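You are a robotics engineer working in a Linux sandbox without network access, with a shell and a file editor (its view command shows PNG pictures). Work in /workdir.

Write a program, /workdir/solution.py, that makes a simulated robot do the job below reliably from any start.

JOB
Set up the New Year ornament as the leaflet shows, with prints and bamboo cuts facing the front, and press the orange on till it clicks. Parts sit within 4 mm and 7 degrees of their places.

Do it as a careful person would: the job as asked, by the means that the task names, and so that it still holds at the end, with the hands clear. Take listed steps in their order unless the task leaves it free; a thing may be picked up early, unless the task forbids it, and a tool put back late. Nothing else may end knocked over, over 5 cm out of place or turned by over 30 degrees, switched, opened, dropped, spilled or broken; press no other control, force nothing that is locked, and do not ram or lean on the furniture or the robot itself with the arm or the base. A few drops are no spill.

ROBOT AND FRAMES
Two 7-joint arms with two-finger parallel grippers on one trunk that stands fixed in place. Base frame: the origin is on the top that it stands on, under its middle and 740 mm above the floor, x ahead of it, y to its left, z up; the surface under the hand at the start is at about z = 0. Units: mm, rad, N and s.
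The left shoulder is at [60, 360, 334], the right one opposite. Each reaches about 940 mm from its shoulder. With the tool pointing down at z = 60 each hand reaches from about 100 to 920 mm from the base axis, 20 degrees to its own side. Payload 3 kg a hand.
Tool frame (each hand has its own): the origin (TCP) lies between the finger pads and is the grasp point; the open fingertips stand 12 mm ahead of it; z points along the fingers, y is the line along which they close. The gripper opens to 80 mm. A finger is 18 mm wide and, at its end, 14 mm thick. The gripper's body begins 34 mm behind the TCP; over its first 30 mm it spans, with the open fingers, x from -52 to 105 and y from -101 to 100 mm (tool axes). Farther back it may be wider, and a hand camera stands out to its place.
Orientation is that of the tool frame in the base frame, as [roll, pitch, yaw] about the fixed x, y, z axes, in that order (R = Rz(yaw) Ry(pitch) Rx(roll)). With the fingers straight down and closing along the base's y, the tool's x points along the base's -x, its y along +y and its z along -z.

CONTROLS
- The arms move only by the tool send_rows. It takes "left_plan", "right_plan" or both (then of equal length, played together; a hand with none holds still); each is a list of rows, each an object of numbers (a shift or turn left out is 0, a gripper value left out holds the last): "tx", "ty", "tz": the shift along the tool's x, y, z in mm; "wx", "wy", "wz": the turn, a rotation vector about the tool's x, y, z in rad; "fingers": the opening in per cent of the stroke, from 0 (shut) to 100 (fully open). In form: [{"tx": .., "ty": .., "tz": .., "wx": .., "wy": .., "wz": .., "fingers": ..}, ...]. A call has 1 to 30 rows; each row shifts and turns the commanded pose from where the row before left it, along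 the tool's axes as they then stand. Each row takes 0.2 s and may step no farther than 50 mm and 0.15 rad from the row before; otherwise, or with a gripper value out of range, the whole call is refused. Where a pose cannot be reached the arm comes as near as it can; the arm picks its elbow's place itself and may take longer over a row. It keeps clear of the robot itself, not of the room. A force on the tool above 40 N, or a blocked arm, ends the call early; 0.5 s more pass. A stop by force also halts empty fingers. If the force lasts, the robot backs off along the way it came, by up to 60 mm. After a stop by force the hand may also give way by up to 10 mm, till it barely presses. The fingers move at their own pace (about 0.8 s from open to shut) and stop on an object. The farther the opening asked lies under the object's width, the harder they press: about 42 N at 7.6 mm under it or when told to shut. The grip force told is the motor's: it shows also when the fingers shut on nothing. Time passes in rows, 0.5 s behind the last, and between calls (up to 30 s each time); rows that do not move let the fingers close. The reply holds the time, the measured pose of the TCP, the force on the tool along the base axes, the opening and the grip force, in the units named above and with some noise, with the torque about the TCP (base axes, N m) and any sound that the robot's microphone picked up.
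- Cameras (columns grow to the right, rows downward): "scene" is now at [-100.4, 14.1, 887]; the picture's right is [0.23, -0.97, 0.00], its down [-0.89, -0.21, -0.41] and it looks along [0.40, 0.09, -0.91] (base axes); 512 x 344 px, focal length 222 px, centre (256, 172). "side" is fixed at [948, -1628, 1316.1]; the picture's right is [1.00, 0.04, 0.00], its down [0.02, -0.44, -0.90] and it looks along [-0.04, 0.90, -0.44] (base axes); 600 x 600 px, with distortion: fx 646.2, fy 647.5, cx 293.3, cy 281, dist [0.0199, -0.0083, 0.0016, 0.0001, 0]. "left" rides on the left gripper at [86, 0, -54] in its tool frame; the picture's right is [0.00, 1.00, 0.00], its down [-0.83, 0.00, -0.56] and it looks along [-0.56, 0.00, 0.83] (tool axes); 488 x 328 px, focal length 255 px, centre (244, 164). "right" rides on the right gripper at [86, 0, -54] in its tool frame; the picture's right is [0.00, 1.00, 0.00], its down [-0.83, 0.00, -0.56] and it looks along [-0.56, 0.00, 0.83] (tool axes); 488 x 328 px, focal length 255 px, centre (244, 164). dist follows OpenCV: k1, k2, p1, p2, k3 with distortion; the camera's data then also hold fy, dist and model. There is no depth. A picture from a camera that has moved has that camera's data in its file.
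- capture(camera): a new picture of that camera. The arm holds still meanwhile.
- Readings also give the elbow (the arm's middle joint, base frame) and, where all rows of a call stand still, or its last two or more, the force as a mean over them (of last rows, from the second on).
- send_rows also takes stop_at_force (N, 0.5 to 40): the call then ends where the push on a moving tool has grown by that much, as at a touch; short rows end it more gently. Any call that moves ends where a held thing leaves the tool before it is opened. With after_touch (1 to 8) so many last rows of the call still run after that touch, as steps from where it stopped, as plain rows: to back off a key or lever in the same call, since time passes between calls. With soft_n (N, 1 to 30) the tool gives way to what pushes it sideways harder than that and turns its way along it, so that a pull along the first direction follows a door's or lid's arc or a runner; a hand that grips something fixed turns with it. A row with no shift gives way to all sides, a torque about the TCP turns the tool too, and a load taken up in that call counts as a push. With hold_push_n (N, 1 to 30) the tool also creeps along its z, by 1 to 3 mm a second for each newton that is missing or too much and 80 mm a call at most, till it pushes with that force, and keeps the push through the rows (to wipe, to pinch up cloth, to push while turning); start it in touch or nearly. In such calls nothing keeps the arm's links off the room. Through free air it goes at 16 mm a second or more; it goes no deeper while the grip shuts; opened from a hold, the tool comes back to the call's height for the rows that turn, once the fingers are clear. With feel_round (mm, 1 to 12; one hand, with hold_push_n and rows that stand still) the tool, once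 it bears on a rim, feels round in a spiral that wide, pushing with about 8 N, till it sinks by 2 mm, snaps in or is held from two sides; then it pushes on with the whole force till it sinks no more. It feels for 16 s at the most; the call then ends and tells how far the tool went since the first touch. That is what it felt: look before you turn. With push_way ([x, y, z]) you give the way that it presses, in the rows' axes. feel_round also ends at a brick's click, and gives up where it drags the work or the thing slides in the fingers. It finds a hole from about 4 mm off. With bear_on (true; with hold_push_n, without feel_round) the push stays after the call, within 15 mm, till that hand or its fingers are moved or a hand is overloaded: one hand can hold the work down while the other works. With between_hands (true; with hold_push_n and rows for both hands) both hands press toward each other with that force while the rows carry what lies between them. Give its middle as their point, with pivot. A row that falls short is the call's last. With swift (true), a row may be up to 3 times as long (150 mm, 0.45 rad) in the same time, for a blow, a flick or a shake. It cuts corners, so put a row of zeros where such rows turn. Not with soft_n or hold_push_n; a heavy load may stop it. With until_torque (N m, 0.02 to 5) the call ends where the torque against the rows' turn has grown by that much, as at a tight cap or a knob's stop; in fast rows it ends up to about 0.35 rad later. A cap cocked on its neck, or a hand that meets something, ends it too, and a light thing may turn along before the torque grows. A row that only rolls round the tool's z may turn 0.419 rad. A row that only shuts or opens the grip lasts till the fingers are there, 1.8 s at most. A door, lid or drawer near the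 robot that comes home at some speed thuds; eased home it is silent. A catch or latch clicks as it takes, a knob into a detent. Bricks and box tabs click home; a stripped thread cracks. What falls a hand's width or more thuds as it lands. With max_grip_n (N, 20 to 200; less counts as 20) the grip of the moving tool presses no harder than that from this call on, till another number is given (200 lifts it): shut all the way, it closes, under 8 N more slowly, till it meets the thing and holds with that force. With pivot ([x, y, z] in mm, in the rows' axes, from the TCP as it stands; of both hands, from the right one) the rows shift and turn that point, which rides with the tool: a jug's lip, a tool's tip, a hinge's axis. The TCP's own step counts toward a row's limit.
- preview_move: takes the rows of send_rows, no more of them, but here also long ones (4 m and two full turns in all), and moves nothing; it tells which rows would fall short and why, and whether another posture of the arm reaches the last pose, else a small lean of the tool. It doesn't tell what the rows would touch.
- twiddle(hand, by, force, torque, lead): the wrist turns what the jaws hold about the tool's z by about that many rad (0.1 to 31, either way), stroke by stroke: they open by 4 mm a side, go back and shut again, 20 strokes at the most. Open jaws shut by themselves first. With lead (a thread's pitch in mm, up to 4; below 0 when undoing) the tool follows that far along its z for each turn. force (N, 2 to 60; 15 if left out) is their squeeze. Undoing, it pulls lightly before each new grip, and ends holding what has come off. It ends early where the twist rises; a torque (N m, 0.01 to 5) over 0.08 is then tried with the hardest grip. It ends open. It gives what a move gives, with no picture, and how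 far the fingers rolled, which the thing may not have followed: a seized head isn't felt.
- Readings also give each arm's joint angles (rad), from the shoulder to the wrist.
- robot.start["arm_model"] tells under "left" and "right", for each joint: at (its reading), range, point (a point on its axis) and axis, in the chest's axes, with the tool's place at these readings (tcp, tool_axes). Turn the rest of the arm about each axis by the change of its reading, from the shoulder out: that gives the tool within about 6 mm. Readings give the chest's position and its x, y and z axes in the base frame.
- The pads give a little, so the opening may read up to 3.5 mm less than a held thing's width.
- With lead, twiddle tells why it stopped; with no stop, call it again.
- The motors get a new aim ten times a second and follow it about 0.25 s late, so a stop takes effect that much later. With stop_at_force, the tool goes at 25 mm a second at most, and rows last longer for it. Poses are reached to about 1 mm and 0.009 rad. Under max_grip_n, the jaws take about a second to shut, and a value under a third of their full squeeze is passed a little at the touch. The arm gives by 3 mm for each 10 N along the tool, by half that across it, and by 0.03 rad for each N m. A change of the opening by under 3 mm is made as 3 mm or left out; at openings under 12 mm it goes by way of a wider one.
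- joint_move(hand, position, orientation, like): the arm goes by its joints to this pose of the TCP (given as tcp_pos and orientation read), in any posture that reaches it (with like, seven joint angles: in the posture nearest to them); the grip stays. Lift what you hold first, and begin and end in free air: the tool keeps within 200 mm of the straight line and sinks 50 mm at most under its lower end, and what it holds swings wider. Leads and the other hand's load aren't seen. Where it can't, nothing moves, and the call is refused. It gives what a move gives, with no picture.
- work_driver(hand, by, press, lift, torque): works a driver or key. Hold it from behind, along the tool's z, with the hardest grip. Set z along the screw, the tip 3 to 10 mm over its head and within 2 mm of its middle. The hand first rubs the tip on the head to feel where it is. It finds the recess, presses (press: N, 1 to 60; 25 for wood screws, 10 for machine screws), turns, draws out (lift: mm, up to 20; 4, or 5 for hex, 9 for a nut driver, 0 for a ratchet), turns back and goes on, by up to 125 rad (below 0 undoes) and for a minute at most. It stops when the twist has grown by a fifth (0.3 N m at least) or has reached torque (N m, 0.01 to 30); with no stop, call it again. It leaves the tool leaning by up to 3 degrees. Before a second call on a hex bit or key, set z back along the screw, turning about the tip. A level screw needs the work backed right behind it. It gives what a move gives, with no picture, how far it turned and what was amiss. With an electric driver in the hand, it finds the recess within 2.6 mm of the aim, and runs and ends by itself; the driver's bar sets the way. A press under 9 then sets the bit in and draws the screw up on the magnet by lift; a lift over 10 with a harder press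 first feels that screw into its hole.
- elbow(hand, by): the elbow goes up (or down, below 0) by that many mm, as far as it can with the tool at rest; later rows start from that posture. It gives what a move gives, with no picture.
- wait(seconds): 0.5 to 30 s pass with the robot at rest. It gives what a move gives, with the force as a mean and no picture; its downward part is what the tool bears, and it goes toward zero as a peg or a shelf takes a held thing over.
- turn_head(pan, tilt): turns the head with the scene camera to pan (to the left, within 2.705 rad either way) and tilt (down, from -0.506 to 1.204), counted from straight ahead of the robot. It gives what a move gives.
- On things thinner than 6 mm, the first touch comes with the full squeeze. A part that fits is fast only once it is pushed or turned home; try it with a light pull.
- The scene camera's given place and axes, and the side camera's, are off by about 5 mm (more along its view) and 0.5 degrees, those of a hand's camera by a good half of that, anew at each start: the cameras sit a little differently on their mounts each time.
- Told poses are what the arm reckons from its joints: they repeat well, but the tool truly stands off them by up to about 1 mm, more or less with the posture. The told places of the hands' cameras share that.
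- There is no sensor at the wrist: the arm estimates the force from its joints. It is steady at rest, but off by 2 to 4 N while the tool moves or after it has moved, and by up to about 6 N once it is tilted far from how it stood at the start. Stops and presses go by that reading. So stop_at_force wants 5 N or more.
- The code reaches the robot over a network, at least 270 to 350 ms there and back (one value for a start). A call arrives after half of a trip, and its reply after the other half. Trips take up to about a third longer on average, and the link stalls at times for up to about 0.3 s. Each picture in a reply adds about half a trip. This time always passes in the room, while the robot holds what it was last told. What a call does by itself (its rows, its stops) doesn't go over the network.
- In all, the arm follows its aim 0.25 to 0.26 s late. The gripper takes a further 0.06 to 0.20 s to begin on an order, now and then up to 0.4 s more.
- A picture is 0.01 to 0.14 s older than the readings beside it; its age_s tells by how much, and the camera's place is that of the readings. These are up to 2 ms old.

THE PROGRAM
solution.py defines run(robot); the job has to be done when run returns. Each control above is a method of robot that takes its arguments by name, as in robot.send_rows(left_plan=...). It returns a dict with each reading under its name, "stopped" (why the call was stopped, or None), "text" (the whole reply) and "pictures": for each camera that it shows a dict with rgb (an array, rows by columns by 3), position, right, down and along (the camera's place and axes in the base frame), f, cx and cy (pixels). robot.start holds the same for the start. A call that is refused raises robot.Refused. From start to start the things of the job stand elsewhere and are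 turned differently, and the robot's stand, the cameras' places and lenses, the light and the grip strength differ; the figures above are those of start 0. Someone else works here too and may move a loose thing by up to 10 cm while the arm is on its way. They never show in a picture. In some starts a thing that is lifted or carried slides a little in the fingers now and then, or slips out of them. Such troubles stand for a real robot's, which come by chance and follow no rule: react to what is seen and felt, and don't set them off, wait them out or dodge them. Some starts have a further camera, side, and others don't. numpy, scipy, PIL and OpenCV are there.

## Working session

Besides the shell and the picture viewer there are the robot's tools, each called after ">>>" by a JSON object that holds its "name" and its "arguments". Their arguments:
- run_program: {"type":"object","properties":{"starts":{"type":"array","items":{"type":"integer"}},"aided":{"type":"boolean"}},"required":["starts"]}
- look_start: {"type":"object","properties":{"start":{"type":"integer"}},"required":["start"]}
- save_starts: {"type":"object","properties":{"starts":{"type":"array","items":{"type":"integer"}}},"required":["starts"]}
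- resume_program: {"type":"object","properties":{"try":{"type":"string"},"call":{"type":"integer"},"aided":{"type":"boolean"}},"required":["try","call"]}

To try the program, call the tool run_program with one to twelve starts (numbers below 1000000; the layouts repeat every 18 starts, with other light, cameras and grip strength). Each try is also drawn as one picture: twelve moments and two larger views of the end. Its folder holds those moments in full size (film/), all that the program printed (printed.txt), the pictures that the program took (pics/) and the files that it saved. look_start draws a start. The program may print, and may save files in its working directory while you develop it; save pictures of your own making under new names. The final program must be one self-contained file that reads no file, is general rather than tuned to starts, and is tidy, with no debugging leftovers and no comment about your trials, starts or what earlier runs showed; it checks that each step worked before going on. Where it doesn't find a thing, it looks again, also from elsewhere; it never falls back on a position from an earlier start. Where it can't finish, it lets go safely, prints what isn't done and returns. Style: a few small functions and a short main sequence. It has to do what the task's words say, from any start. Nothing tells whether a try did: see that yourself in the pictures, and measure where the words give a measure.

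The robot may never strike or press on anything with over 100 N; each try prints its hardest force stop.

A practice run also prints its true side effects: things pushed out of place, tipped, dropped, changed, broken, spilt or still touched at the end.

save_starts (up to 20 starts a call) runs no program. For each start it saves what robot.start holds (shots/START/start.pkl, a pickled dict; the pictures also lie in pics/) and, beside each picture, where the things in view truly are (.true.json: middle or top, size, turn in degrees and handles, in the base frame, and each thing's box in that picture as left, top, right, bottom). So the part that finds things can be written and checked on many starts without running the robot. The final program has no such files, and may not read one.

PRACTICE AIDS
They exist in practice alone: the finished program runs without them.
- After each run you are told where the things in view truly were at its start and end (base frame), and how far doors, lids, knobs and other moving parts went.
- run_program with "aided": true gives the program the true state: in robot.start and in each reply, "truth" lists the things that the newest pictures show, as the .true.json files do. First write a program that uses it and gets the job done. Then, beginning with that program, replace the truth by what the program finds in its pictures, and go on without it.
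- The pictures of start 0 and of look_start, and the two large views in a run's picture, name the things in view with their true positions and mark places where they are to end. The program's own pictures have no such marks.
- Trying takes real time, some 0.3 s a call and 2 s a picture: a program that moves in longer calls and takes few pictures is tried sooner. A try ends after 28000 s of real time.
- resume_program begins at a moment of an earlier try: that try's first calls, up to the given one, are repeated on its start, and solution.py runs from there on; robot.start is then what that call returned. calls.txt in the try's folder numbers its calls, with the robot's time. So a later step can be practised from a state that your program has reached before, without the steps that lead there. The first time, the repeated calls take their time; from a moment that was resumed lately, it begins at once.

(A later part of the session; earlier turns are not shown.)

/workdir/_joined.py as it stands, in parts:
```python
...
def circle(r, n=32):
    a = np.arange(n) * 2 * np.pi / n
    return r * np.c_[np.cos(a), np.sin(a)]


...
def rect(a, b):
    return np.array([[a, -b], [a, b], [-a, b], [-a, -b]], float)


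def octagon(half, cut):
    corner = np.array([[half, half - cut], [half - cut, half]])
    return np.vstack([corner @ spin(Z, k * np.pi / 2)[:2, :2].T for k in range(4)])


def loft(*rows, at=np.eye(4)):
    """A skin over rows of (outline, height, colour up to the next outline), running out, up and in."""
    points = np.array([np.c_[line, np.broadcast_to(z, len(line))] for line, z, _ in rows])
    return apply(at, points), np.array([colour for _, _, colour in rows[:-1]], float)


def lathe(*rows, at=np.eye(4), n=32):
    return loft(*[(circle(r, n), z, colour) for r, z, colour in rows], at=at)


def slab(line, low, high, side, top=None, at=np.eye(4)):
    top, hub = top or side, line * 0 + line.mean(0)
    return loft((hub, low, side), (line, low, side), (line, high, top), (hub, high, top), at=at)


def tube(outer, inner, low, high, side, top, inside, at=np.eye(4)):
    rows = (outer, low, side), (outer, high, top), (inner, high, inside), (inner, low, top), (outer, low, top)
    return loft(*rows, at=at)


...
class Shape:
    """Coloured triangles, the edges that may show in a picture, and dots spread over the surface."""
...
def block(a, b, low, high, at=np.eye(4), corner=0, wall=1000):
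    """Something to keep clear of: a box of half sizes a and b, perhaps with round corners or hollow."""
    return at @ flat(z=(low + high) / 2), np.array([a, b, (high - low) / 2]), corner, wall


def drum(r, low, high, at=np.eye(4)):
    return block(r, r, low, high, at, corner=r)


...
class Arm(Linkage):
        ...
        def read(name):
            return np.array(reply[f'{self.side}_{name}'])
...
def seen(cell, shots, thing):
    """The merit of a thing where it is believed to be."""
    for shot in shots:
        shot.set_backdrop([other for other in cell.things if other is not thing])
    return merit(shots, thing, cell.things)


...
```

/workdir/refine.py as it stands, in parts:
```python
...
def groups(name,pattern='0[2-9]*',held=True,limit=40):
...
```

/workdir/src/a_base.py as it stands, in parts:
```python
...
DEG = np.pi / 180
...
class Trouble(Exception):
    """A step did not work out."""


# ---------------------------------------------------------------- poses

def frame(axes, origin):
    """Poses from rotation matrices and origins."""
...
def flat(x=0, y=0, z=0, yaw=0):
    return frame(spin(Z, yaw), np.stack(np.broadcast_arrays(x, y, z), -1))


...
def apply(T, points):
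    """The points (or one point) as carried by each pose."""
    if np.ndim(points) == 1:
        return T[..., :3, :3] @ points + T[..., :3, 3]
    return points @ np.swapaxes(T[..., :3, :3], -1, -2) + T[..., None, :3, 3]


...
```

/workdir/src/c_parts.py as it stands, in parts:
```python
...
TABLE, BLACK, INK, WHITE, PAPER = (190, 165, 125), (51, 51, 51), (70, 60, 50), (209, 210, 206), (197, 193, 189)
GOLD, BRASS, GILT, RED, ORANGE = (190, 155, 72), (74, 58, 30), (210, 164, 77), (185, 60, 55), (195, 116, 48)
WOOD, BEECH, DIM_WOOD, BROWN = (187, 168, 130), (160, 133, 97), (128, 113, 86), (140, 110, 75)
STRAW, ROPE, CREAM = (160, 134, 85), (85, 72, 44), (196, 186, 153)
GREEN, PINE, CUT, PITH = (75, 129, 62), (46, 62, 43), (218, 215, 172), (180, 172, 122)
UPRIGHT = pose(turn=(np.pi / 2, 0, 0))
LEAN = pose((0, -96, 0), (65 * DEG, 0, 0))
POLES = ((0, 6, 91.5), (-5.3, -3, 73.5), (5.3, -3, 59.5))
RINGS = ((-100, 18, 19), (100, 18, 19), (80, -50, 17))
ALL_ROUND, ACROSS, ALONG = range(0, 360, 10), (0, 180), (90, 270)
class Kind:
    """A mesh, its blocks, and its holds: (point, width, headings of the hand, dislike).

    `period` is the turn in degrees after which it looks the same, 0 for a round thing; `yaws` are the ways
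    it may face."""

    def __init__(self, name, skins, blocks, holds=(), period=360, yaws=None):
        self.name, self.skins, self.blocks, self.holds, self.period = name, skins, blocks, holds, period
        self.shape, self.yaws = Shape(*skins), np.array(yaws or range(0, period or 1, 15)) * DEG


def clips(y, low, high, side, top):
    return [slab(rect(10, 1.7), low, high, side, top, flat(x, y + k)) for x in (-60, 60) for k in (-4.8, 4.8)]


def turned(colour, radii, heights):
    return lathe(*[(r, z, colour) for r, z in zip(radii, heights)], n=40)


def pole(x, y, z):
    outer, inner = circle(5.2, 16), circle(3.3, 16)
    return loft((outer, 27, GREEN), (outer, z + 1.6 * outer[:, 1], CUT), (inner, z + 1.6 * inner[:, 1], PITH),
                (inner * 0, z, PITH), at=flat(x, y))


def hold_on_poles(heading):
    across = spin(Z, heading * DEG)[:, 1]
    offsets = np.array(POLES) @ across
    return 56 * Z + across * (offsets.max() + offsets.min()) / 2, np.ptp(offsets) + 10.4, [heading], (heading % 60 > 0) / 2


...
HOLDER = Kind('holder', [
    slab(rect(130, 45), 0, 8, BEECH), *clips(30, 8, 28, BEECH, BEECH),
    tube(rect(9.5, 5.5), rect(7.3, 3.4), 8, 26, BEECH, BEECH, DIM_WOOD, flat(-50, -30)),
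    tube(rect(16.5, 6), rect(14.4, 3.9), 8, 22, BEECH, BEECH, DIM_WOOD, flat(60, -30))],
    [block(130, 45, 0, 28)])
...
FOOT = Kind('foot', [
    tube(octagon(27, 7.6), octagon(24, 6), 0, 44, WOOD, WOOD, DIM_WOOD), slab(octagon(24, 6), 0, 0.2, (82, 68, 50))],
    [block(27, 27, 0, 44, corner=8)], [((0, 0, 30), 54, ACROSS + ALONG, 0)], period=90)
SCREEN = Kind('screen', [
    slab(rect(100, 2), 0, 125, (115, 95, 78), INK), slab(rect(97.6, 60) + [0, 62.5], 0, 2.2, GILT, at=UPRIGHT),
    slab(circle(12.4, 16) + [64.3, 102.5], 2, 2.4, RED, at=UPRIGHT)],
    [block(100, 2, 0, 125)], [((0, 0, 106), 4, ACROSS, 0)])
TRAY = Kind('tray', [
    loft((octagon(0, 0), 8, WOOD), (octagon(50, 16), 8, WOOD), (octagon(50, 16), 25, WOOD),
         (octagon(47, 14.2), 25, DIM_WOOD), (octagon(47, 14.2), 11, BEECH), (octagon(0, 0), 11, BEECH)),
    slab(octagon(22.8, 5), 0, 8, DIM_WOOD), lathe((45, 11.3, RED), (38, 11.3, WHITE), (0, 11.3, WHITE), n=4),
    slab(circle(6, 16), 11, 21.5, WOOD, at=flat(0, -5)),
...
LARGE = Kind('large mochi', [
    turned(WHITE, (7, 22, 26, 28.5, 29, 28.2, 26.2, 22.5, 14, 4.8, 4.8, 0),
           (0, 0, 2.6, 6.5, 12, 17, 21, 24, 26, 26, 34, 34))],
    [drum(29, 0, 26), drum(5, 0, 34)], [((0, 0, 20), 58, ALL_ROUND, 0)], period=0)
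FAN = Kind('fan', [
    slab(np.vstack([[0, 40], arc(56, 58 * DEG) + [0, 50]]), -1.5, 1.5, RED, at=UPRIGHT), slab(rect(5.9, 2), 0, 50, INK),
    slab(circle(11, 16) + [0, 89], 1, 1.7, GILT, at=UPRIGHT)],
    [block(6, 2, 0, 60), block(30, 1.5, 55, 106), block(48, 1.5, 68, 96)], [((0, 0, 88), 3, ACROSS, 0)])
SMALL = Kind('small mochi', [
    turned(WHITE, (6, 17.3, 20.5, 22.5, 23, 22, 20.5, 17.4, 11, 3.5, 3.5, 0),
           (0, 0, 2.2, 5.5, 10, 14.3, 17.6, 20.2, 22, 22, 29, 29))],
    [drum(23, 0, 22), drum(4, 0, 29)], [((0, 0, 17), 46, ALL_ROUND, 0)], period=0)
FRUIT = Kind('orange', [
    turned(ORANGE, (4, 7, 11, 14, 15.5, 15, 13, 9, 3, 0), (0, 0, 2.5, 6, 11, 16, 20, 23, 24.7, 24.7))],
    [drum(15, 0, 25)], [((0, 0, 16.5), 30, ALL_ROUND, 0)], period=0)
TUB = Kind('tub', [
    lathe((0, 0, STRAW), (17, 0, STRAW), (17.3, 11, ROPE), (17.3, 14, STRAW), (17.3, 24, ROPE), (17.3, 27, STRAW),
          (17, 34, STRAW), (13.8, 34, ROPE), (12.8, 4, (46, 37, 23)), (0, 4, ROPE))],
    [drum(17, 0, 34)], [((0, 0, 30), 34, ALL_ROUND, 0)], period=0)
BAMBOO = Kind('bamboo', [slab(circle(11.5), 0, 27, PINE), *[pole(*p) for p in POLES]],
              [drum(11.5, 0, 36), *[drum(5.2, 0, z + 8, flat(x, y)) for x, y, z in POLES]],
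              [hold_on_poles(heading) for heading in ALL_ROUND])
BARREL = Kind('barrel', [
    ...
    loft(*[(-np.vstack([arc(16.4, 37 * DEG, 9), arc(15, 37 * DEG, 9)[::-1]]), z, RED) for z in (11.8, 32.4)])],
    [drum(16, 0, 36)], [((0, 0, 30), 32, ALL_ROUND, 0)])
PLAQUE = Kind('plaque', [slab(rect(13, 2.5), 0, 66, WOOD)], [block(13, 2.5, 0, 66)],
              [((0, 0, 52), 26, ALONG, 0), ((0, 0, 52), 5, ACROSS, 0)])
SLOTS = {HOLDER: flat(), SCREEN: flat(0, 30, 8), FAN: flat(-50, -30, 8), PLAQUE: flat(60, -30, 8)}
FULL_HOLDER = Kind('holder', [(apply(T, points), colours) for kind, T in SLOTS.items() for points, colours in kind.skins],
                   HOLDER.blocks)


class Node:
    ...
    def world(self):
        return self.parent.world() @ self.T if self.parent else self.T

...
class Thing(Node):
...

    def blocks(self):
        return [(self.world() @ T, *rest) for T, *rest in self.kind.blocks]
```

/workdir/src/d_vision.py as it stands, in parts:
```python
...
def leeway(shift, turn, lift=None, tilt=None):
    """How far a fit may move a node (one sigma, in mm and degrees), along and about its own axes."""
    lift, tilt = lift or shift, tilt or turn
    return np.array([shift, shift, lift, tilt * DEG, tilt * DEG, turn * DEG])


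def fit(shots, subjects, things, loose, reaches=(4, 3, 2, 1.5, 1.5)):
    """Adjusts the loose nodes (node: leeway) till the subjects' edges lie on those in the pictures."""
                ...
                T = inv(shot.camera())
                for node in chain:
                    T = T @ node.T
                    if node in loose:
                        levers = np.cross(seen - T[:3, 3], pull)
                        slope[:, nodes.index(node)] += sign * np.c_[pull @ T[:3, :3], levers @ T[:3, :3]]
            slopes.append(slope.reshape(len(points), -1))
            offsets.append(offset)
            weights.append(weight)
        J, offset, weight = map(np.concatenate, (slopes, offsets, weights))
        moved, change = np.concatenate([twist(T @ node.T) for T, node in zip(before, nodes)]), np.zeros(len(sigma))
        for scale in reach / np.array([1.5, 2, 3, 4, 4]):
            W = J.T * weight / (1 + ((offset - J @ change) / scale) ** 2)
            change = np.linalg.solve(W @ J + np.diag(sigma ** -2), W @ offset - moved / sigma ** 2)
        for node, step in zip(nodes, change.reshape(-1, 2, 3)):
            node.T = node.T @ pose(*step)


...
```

View /workdir/pics/show.png

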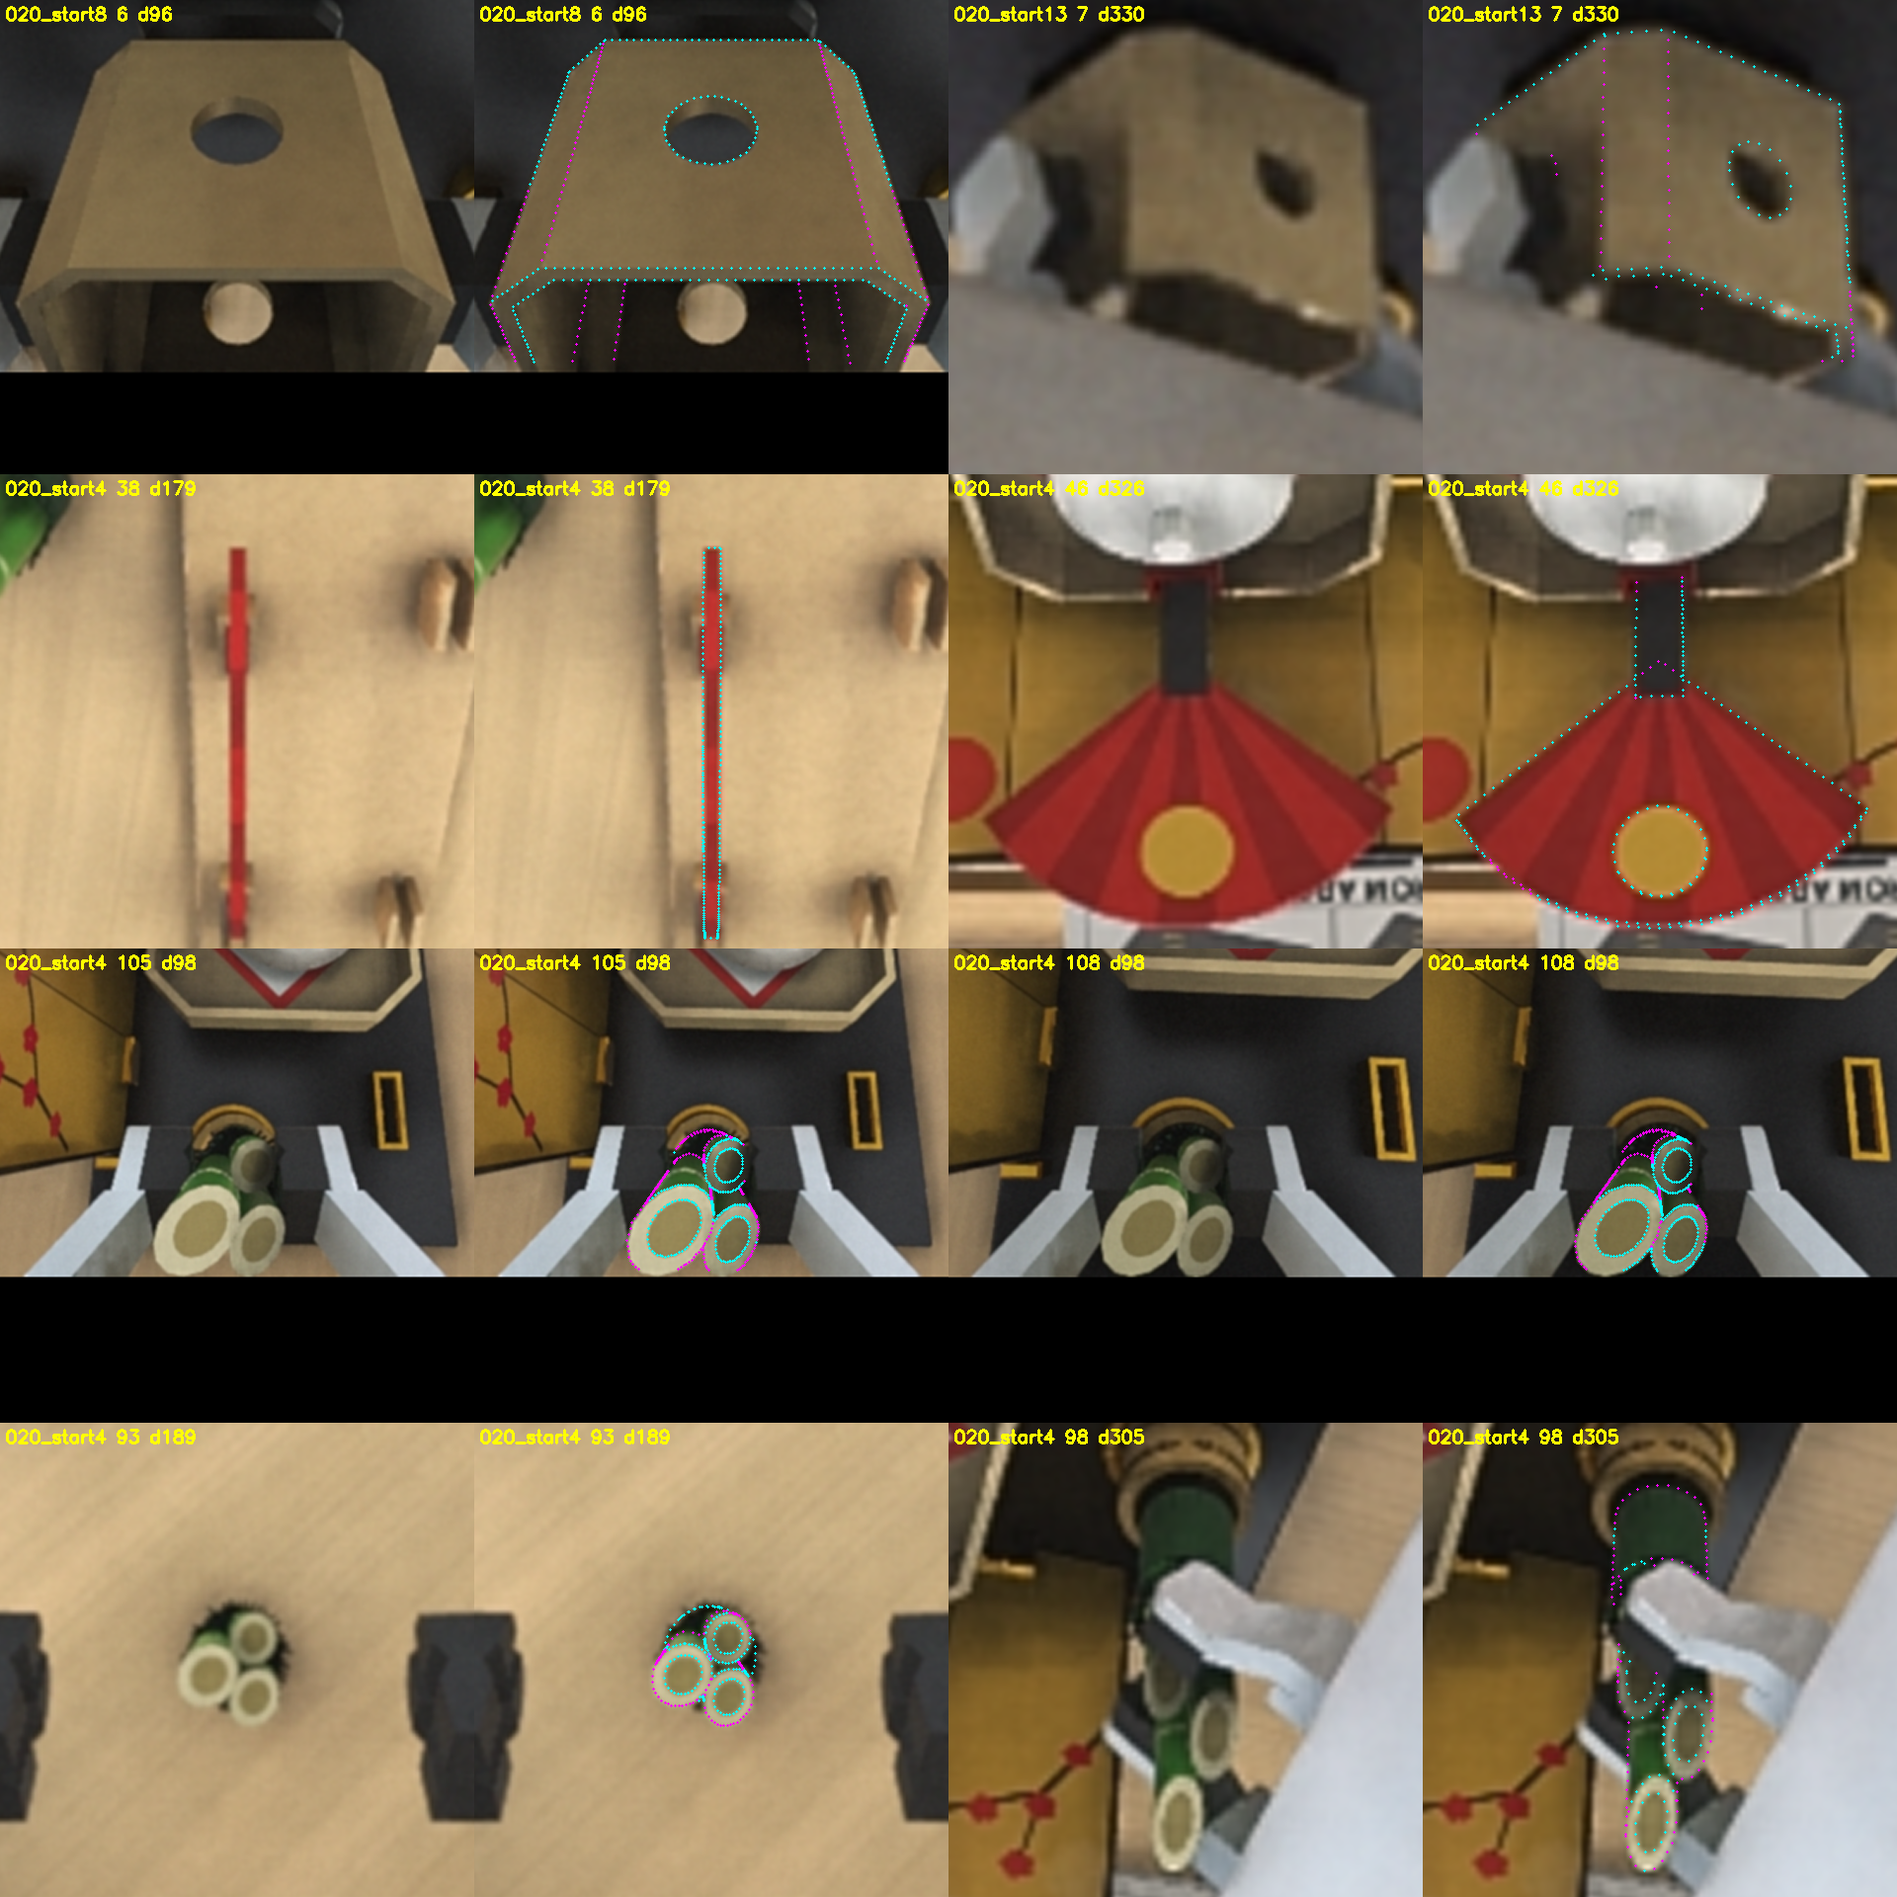

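```bash
cd /workdir && cp -r src old/src_020 && python - <<'E'
def sub(p,a,b):
    s=open(p).read(); assert s.count(a)==1,(p,a,s.count(a)); open(p,'w').write(s.replace(a,b))
p='src/a_base.py'
sub(p,'''    """A step did not work out."""
''','''    """A step did not work out."""


class NoWay(Trouble):
    """An arm cannot get there."""
''')
p='src/c_parts.py'
sub(p,"POLES = ((0, 6, 91.5), (-5.3, -3, 73.5), (5.3, -3, 59.5))","POLES = ((0, 6, 92), (-5.3, -3.1, 74), (5.3, -3.1, 60))")
sub(p,'''    `period` is the turn in degrees after which it looks the same, 0 for a round thing; `yaws` are the ways
    it may face."""

    def __init__(self, name, skins, blocks, holds=(), period=360, yaws=None):
        self.name, self.skins, self.blocks, self.holds, self.period = name, skins, blocks, holds, period
        self.shape, self.yaws = Shape(*skins), np.array(yaws or range(0, period or 1, 15)) * DEG
''','''    `period` is the turn in degrees after which it looks the same, 0 for a round thing; `yaws` are the ways
    it may face, and `rests` the ways it may lie after a fall."""

    def __init__(self, name, skins, blocks, holds=(), period=360, yaws=None, rests=()):
        self.name, self.skins, self.blocks, self.holds, self.period = name, skins, blocks, holds, period
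        self.shape, self.yaws, self.rests = Shape(*skins), np.array(yaws or range(0, period or 1, 15)) * DEG, rests


def joined(name, members):
    """One kind for a group of (kind, pose)."""
    return Kind(name, [(apply(T, points), colours) for kind, T in members for points, colours in kind.skins], [])


def on_side(radius, length, step):
    """The poses of a thing that lies on its side, rolled by steps of so many degrees."""
    return flat(z=radius) @ UPRIGHT @ flat(z=-length / 2, yaw=np.arange(0, 360, step) * DEG)
''')
sub(p,"outer, inner = circle(5.2, 16), circle(3.3, 16)\n    return loft((outer, 27, GREEN)","outer, inner = circle(5.3, 16), circle(3.3, 16)\n    return loft((outer, 28, GREEN)")
sub(p,'''    return 56 * Z + across * (offsets.max() + offsets.min()) / 2, np.ptp(offsets) + 10.4, [heading], (heading % 60 > 0) / 2''',
'''    middle = 56 * Z + across * (offsets.max() + offsets.min()) / 2
    return middle, np.ptp(offsets) + 10.4, [heading], (heading % 60 > 0) / 2''')
sub(p,'''    tube(octagon(27, 7.6), octagon(24, 6), 0, 44, WOOD, WOOD, DIM_WOOD), slab(octagon(24, 6), 0, 0.2, (82, 68, 50))],
    [block(27, 27, 0, 44, corner=8)], [((0, 0, 30), 54, ACROSS + ALONG, 0)], period=90)''',
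'''    tube(octagon(27, 7.6), octagon(24.5, 6.2), 0, 44, WOOD, WOOD, DIM_WOOD), slab(octagon(24.5, 6.2), 0, 0.2, SHADE),
    *[slab(circle(7, 16) + [0, 22], 26, 27.1, SHADE, at=flat(yaw=k * np.pi / 2) @ UPRIGHT) for k in range(4)]],
    [block(27, 27, 0, 44, corner=8)], [((0, 0, 30), 54, ACROSS + ALONG, 0)], period=90, rests=on_side(27, 44, 360))''')
sub(p,"STRAW, ROPE, CREAM = (160, 134, 85), (85, 72, 44), (196, 186, 153)","STRAW, ROPE, CREAM, SHADE = (160, 134, 85), (85, 72, 44), (196, 186, 153), (82, 68, 50)")
sub(p,'''    slab(rect(100, 2), 0, 125, (115, 95, 78), INK), slab(rect(97.6, 60) + [0, 62.5], 0, 2.2, GILT, at=UPRIGHT),
    slab(circle(12.4, 16) + [64.3, 102.5], 2, 2.4, RED, at=UPRIGHT)],
    [block(100, 2, 0, 125)], [((0, 0, 106), 4, ACROSS, 0)])''',
'''    slab(rect(99.9, 1.9), 0, 124.9, (115, 95, 78), INK), slab(rect(97.7, 60) + [0, 62.4], 0, 1.95, GILT, at=UPRIGHT),
    slab(circle(12.2, 16) + [64.3, 102.2], 1, 2, RED, at=UPRIGHT)],
    [block(100, 2, 0, 125)], [((-32, 0, 106), 4, [0], 0), ((32, 0, 106), 4, [180], 0), ((0, 0, 106), 4, ACROSS, 3)])''')
sub(p,"loft((octagon(0, 0), 8, WOOD), (octagon(50, 16), 8, WOOD),","loft((octagon(0, 0), 7.3, WOOD), (octagon(50, 16), 7.3, WOOD),")
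sub(p,"slab(octagon(22.8, 5), 0, 8, DIM_WOOD), lathe((45, 11.3, RED), (38, 11.3, WHITE), (0, 11.3, WHITE), n=4),","slab(octagon(22.8, 5), 0, 7.3, DIM_WOOD), lathe((45, 11.2, RED), (38, 11.2, WHITE), (0, 11.2, WHITE), n=4),")
sub(p,'''(7, 22, 26, 28.5, 29, 28.2, 26.2, 22.5, 14, 4.8, 4.8, 0),
           (0, 0, 2.6, 6.5, 12, 17, 21, 24, 26, 26, 34, 34))''','''(7, 22, 26.9, 29, 28, 26.9, 23.6, 17.9, 10, 5, 5, 4, 0),
           (0, 0, 1.8, 6.5, 14.4, 18.7, 22.6, 25.2, 25.7, 25.7, 32.2, 33.8, 33.8))''')
sub(p,'''(6, 17.3, 20.5, 22.5, 23, 22, 20.5, 17.4, 11, 3.5, 3.5, 0),
           (0, 0, 2.2, 5.5, 10, 14.3, 17.6, 20.2, 22, 22, 29, 29))''','''(6, 17.6, 21.1, 22.9, 22.1, 21.1, 18.5, 14.2, 8, 3.5, 3.5, 2.5, 0),
           (0, 0, 1.8, 5.5, 12.2, 15.6, 18.7, 20.9, 21.2, 21.2, 27.6, 29, 29))''')
sub(p,"(4, 7, 11, 14, 15.5, 15, 13, 9, 3, 0), (0, 0, 2.5, 6, 11, 16, 20, 23, 24.7, 24.7)","(4, 7, 10.9, 13.8, 15.2, 14.5, 12.4, 8.8, 3, 0), (0, 0, 2.6, 6.2, 11, 15.8, 19.5, 22.5, 24.2, 24.2)")
sub(p,'''    lathe((0, 0, STRAW), (17, 0, STRAW), (17.3, 11, ROPE), (17.3, 14, STRAW), (17.3, 24, ROPE), (17.3, 27, STRAW),
          (17, 34, STRAW), (13.8, 34, ROPE), (12.8, 4, (46, 37, 23)), (0, 4, ROPE))],
    [drum(17, 0, 34)], [((0, 0, 30), 34, ALL_ROUND, 0)], period=0)''','''    lathe((0, 0, STRAW), (16.7, 0, STRAW), (17.2, 12.1, ROPE), (17.2, 15.5, STRAW), (17.2, 25.1, ROPE),
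          (17.2, 28.5, STRAW), (17.1, 33.8, STRAW), (13.7, 33.8, ROPE), (12.8, 5, (46, 37, 23)), (0, 5, ROPE))],
    [drum(17, 0, 34)], [((0, 0, 30), 34, ALL_ROUND, 0)], period=0, rests=on_side(17, 34, 360))''')
sub(p,"[slab(circle(11.5), 0, 27, PINE)","[slab(circle(11.5), 0, 28, PINE)")
sub(p,"[hold_on_poles(heading) for heading in ALL_ROUND])","[hold_on_poles(heading) for heading in ALL_ROUND], rests=on_side(11.5, 100, 40))")
sub(p,"[drum(16, 0, 36)], [((0, 0, 30), 32, ALL_ROUND, 0)])","[drum(16, 0, 36)], [((0, 0, 30), 32, ALL_ROUND, 0)], rests=on_side(16, 36, 60))")
sub(p,'''SLOTS = {HOLDER: flat(), SCREEN: flat(0, 30, 8), FAN: flat(-50, -30, 8), PLAQUE: flat(60, -30, 8)}
FULL_HOLDER = Kind('holder', [(apply(T, points), colours) for kind, T in SLOTS.items() for points, colours in kind.skins],
                   HOLDER.blocks)
''','''SLOTS = {SCREEN: flat(0, 30, 8), FAN: flat(-50, -30, 8), PLAQUE: flat(60, -30, 8)}
''')
sub(p,'''    def blocks(self):
        return [(self.world() @ T, *rest) for T, *rest in self.kind.blocks]''','''    def blocks(self):
        return [(self.world() @ T, *rest) for T, *rest in self.kind.blocks]

    def centre(self):
        return apply(self.world(), self.shape.middle)

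    def upright(self):
        return self.world()[2, 2] > np.cos(8 * DEG)''')
p='src/d_vision.py'
sub(p,"            weights.append(weight)\n","            weights.append(weight * 80 / (80 + weight.sum()))  # a mesh's flaws are common to all its points\n")
E
cat > t31.py <<'E'
"""take fits from perturbed starts, and merits for true and absent things"""
from refine import *
rng=np.random.default_rng(1)
for name in ['foot','screen','tray','large mochi','fan','small mochi','orange','tub','bamboo']:
    for g in groups(name,'0[12][089]*',held=False):
        if len(g['shots'])!=3 or len({s.arm.side for s in g['shots']})>1: continue
        t,things,shots=g['t'],g['things'],g['shots']; T0=t.T.copy(); errs=[]
        class C: pass
        C.things=things
        t.T=T0@flat(*rng.normal(0,1,2),0,rng.normal(0,.02)); ms=[]
        for k in (1,2,3):
            fit(shots[:k],[t],things,{t:leeway(2,3,.7,.1)}); errs.append((t.T-T0)[:3,3]); ms.append(seen(C,shots[k-1:k],t))
        T1=t.T.copy(); ab=[]
        for d in ((40,0),(0,40),(-30,-30)):
            t.T=flat(*d)@T1; fit(shots[1:2],[t],things,{t:leeway(2,3,.7,.1)}); ab.append(seen(C,shots[1:2],t))
        print('%-12s %-15s'%(name,g['tag']),*[e.round(1) for e in errs],'merits',np.round(ms,2),'absent',np.round(ab,2))
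E
export OMP_NUM_THREADS=1 OPENBLAS_NUM_THREADS=1; python t31.py
```

```text
foot         018_start4 2    [-0.6  0.7  0. ] [-0.5  0.6 -0.1] [-0.7  0.7  0.4] merits [0.6  0.79 0.36] absent [ 0.18 -0.28 -0.41]
foot         018_start6 2    [-0.2 -0.7  0.3] [-0.2 -0.6  0.3] [-0.1 -0.5  0.4] merits [0.92 0.93 0.84] absent [-0.31 -0.22 -0.09]
foot         020_start1 2    [-0.  -0.4 -0. ] [ 0.2 -0.3  0.1] [ 0.1 -0.3 -0. ] merits [1.07 1.22 1.  ] absent [-0.21 -0.35 -0.23]
foot         020_start10 2   [0.1 0.1 0.2] [-0.2  0.1  0.4] [-0.2 -0.1  0.8] merits [0.77 0.82 0.53] absent [-0.5  -0.23 -0.33]
foot         020_start13 2   [ 0.5 -0.1  0.2] [ 0.3 -0.2  0.5] [ 0.2 -0.1  0.4] merits [0.85 0.84 0.79] absent [-0.11 -0.19 -0.2 ]
foot         020_start4 2    [-0.2  0.5  0. ] [-0.3  0.5 -0.1] [-0.4  0.5  0.2] merits [0.6  0.68 0.34] absent [ 0.12 -0.38 -0.45]
foot         020_start8 2    [-0.3  0.5  0.2] [-0.2  0.4  0.5] [-0.1  0.5  0.5] merits [0.86 0.85 0.71] absent [-0.34 -0.48 -0.25]
screen       018_start4 11   [-0.   0.2 -0. ] [-0.   0.2 -0.1] [-0.   0.4 -0.6] merits [0.96 1.03 0.91] absent [-0.92 -0.64 -0.73]
screen       018_start6 11   [-0.4  2.7 -0. ] [-0.3  2.6 -0.2] [-0.2  2.7 -0.4] merits [1.07 1.   0.51] absent [-0.91  0.81 -0.64]
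screen       020_start1 11   [-0.1  0.1 -0.2] [-0.2 -0.1 -0.4] [-0.3  0.  -1.1] merits [0.99 0.95 0.91] absent [-0.96 -0.69 -0.76]
screen       020_start10 11  [-0.  -2.  -0.1] [-0.1 -1.7 -0.2] [-0.1 -1.5 -0.8] merits [1.09 1.07 0.92] absent [-0.75 -0.77 -0.4 ]
screen       020_start13 11  [ 0.4 -2.1 -0.1] [ 0.4 -2.  -0.3] [ 0.5 -1.9 -0.8] merits [1.32 0.96 0.93] absent [-0.92  0.99 -0.52]
screen       020_start4 11   [ 0.3  0.4 -0. ] [ 0.3  0.2 -0.1] [ 0.2  0.5 -0.6] merits [0.92 0.99 0.92] absent [-0.95 -0.64 -0.7 ]
screen       020_start8 11   [ 0.3 -0.1 -0.1] [ 0.2  0.1 -0.1] [ 0.3  0.2 -0.2] merits [1.09 0.94 0.14] absent [-0.94 -0.78 -0.76]
tray         018_start4 20   [0.1 0.4 0.1] [0.1 0.3 0.1] [0.2 0.3 0.1] merits [1.08 1.12 1.01] absent [-0.17 -0.11 -0.19]
tray         018_start6 20   [-0.2 -0.1  0. ] [-0.2 -0.2  0.1] [-0.2 -0.2  0.2] merits [1.15 1.23 1.06] absent [-0.23 -0.14 -0.14]
tray         020_start10 27  [0.1 0.2 0.1] [0.2 0.2 0.1] [0.1 0.2 0.1] merits [1.17 1.23 1.15] absent [-0.12 -0.21 -0.21]
tray         020_start4 20   [0.2 0.5 0. ] [ 0.1  0.3 -0. ] [0.2 0.4 0.1] merits [1.08 1.16 1.02] absent [-0.13 -0.07 -0.19]
large mochi  018_start4 29   [-0.6  0.7  0. ] [-0.6  0.7  0.2] [-0.7  0.6  0.4] merits [1.3  1.21 0.91] absent [-0.47 -0.34 -0.44]
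large mochi  018_start6 30   [ 1.5 -0.9  0.2] [ 1.3 -0.7  0.4] [ 1.4 -0.7  0.4] merits [1.25 1.28 0.62] absent [-0.29 -0.5  -0.66]
large mochi  020_start4 29   [-1.2  0.  -0.2] [-1.1 -0.2 -0.3] [-0.9 -0.3 -0.1] merits [1.17 1.22 1.11] absent [-0.58 -0.52 -0.45]
fan          020_start4 38   [ 0.   0.7 -0. ] [ 0.   0.4 -0.1] [ 0.1  0.2 -0.4] merits [1.38 1.34 1.41] absent [-0.73 -0.85 -0.93]
small mochi  020_start4 47   [-0.6 -0.5 -0.1] [-0.7 -0.5 -0.2] [-0.5 -0.5  0.1] merits [1.33 1.29 1.02] absent [-0.74 -0.83 -0.56]
orange       020_start4 56   [ 0.1  0.6 -0.3] [-0.6  0.9 -1. ] [-0.5  0.6 -0.5] merits [1.19 1.37 1.33] absent [-0.76 -0.93 -0.85]
tub          020_start4 66   [-0.5 -0.5  0.1] [-0.2 -0.5  0.4] [-0.1 -0.4  0.5] merits [1.38 1.39 1.16] absent [-0.87 -0.6   0.58]
tub          020_start4 84   [-0.   0.1  0.1] [0.3 0.3 0.8] [ 0.1 -0.1  0.4] merits [1.33 1.33 1.3 ] absent [-0.77 -0.72  0.01]
bamboo       020_start4 93   [ 0.1  0.4 -0. ] [ 0.2  0.6 -0.1] [0.2 0.4 0.1] merits [1.24 1.19 0.97] absent [-0.82 -0.89 -0.67]
```

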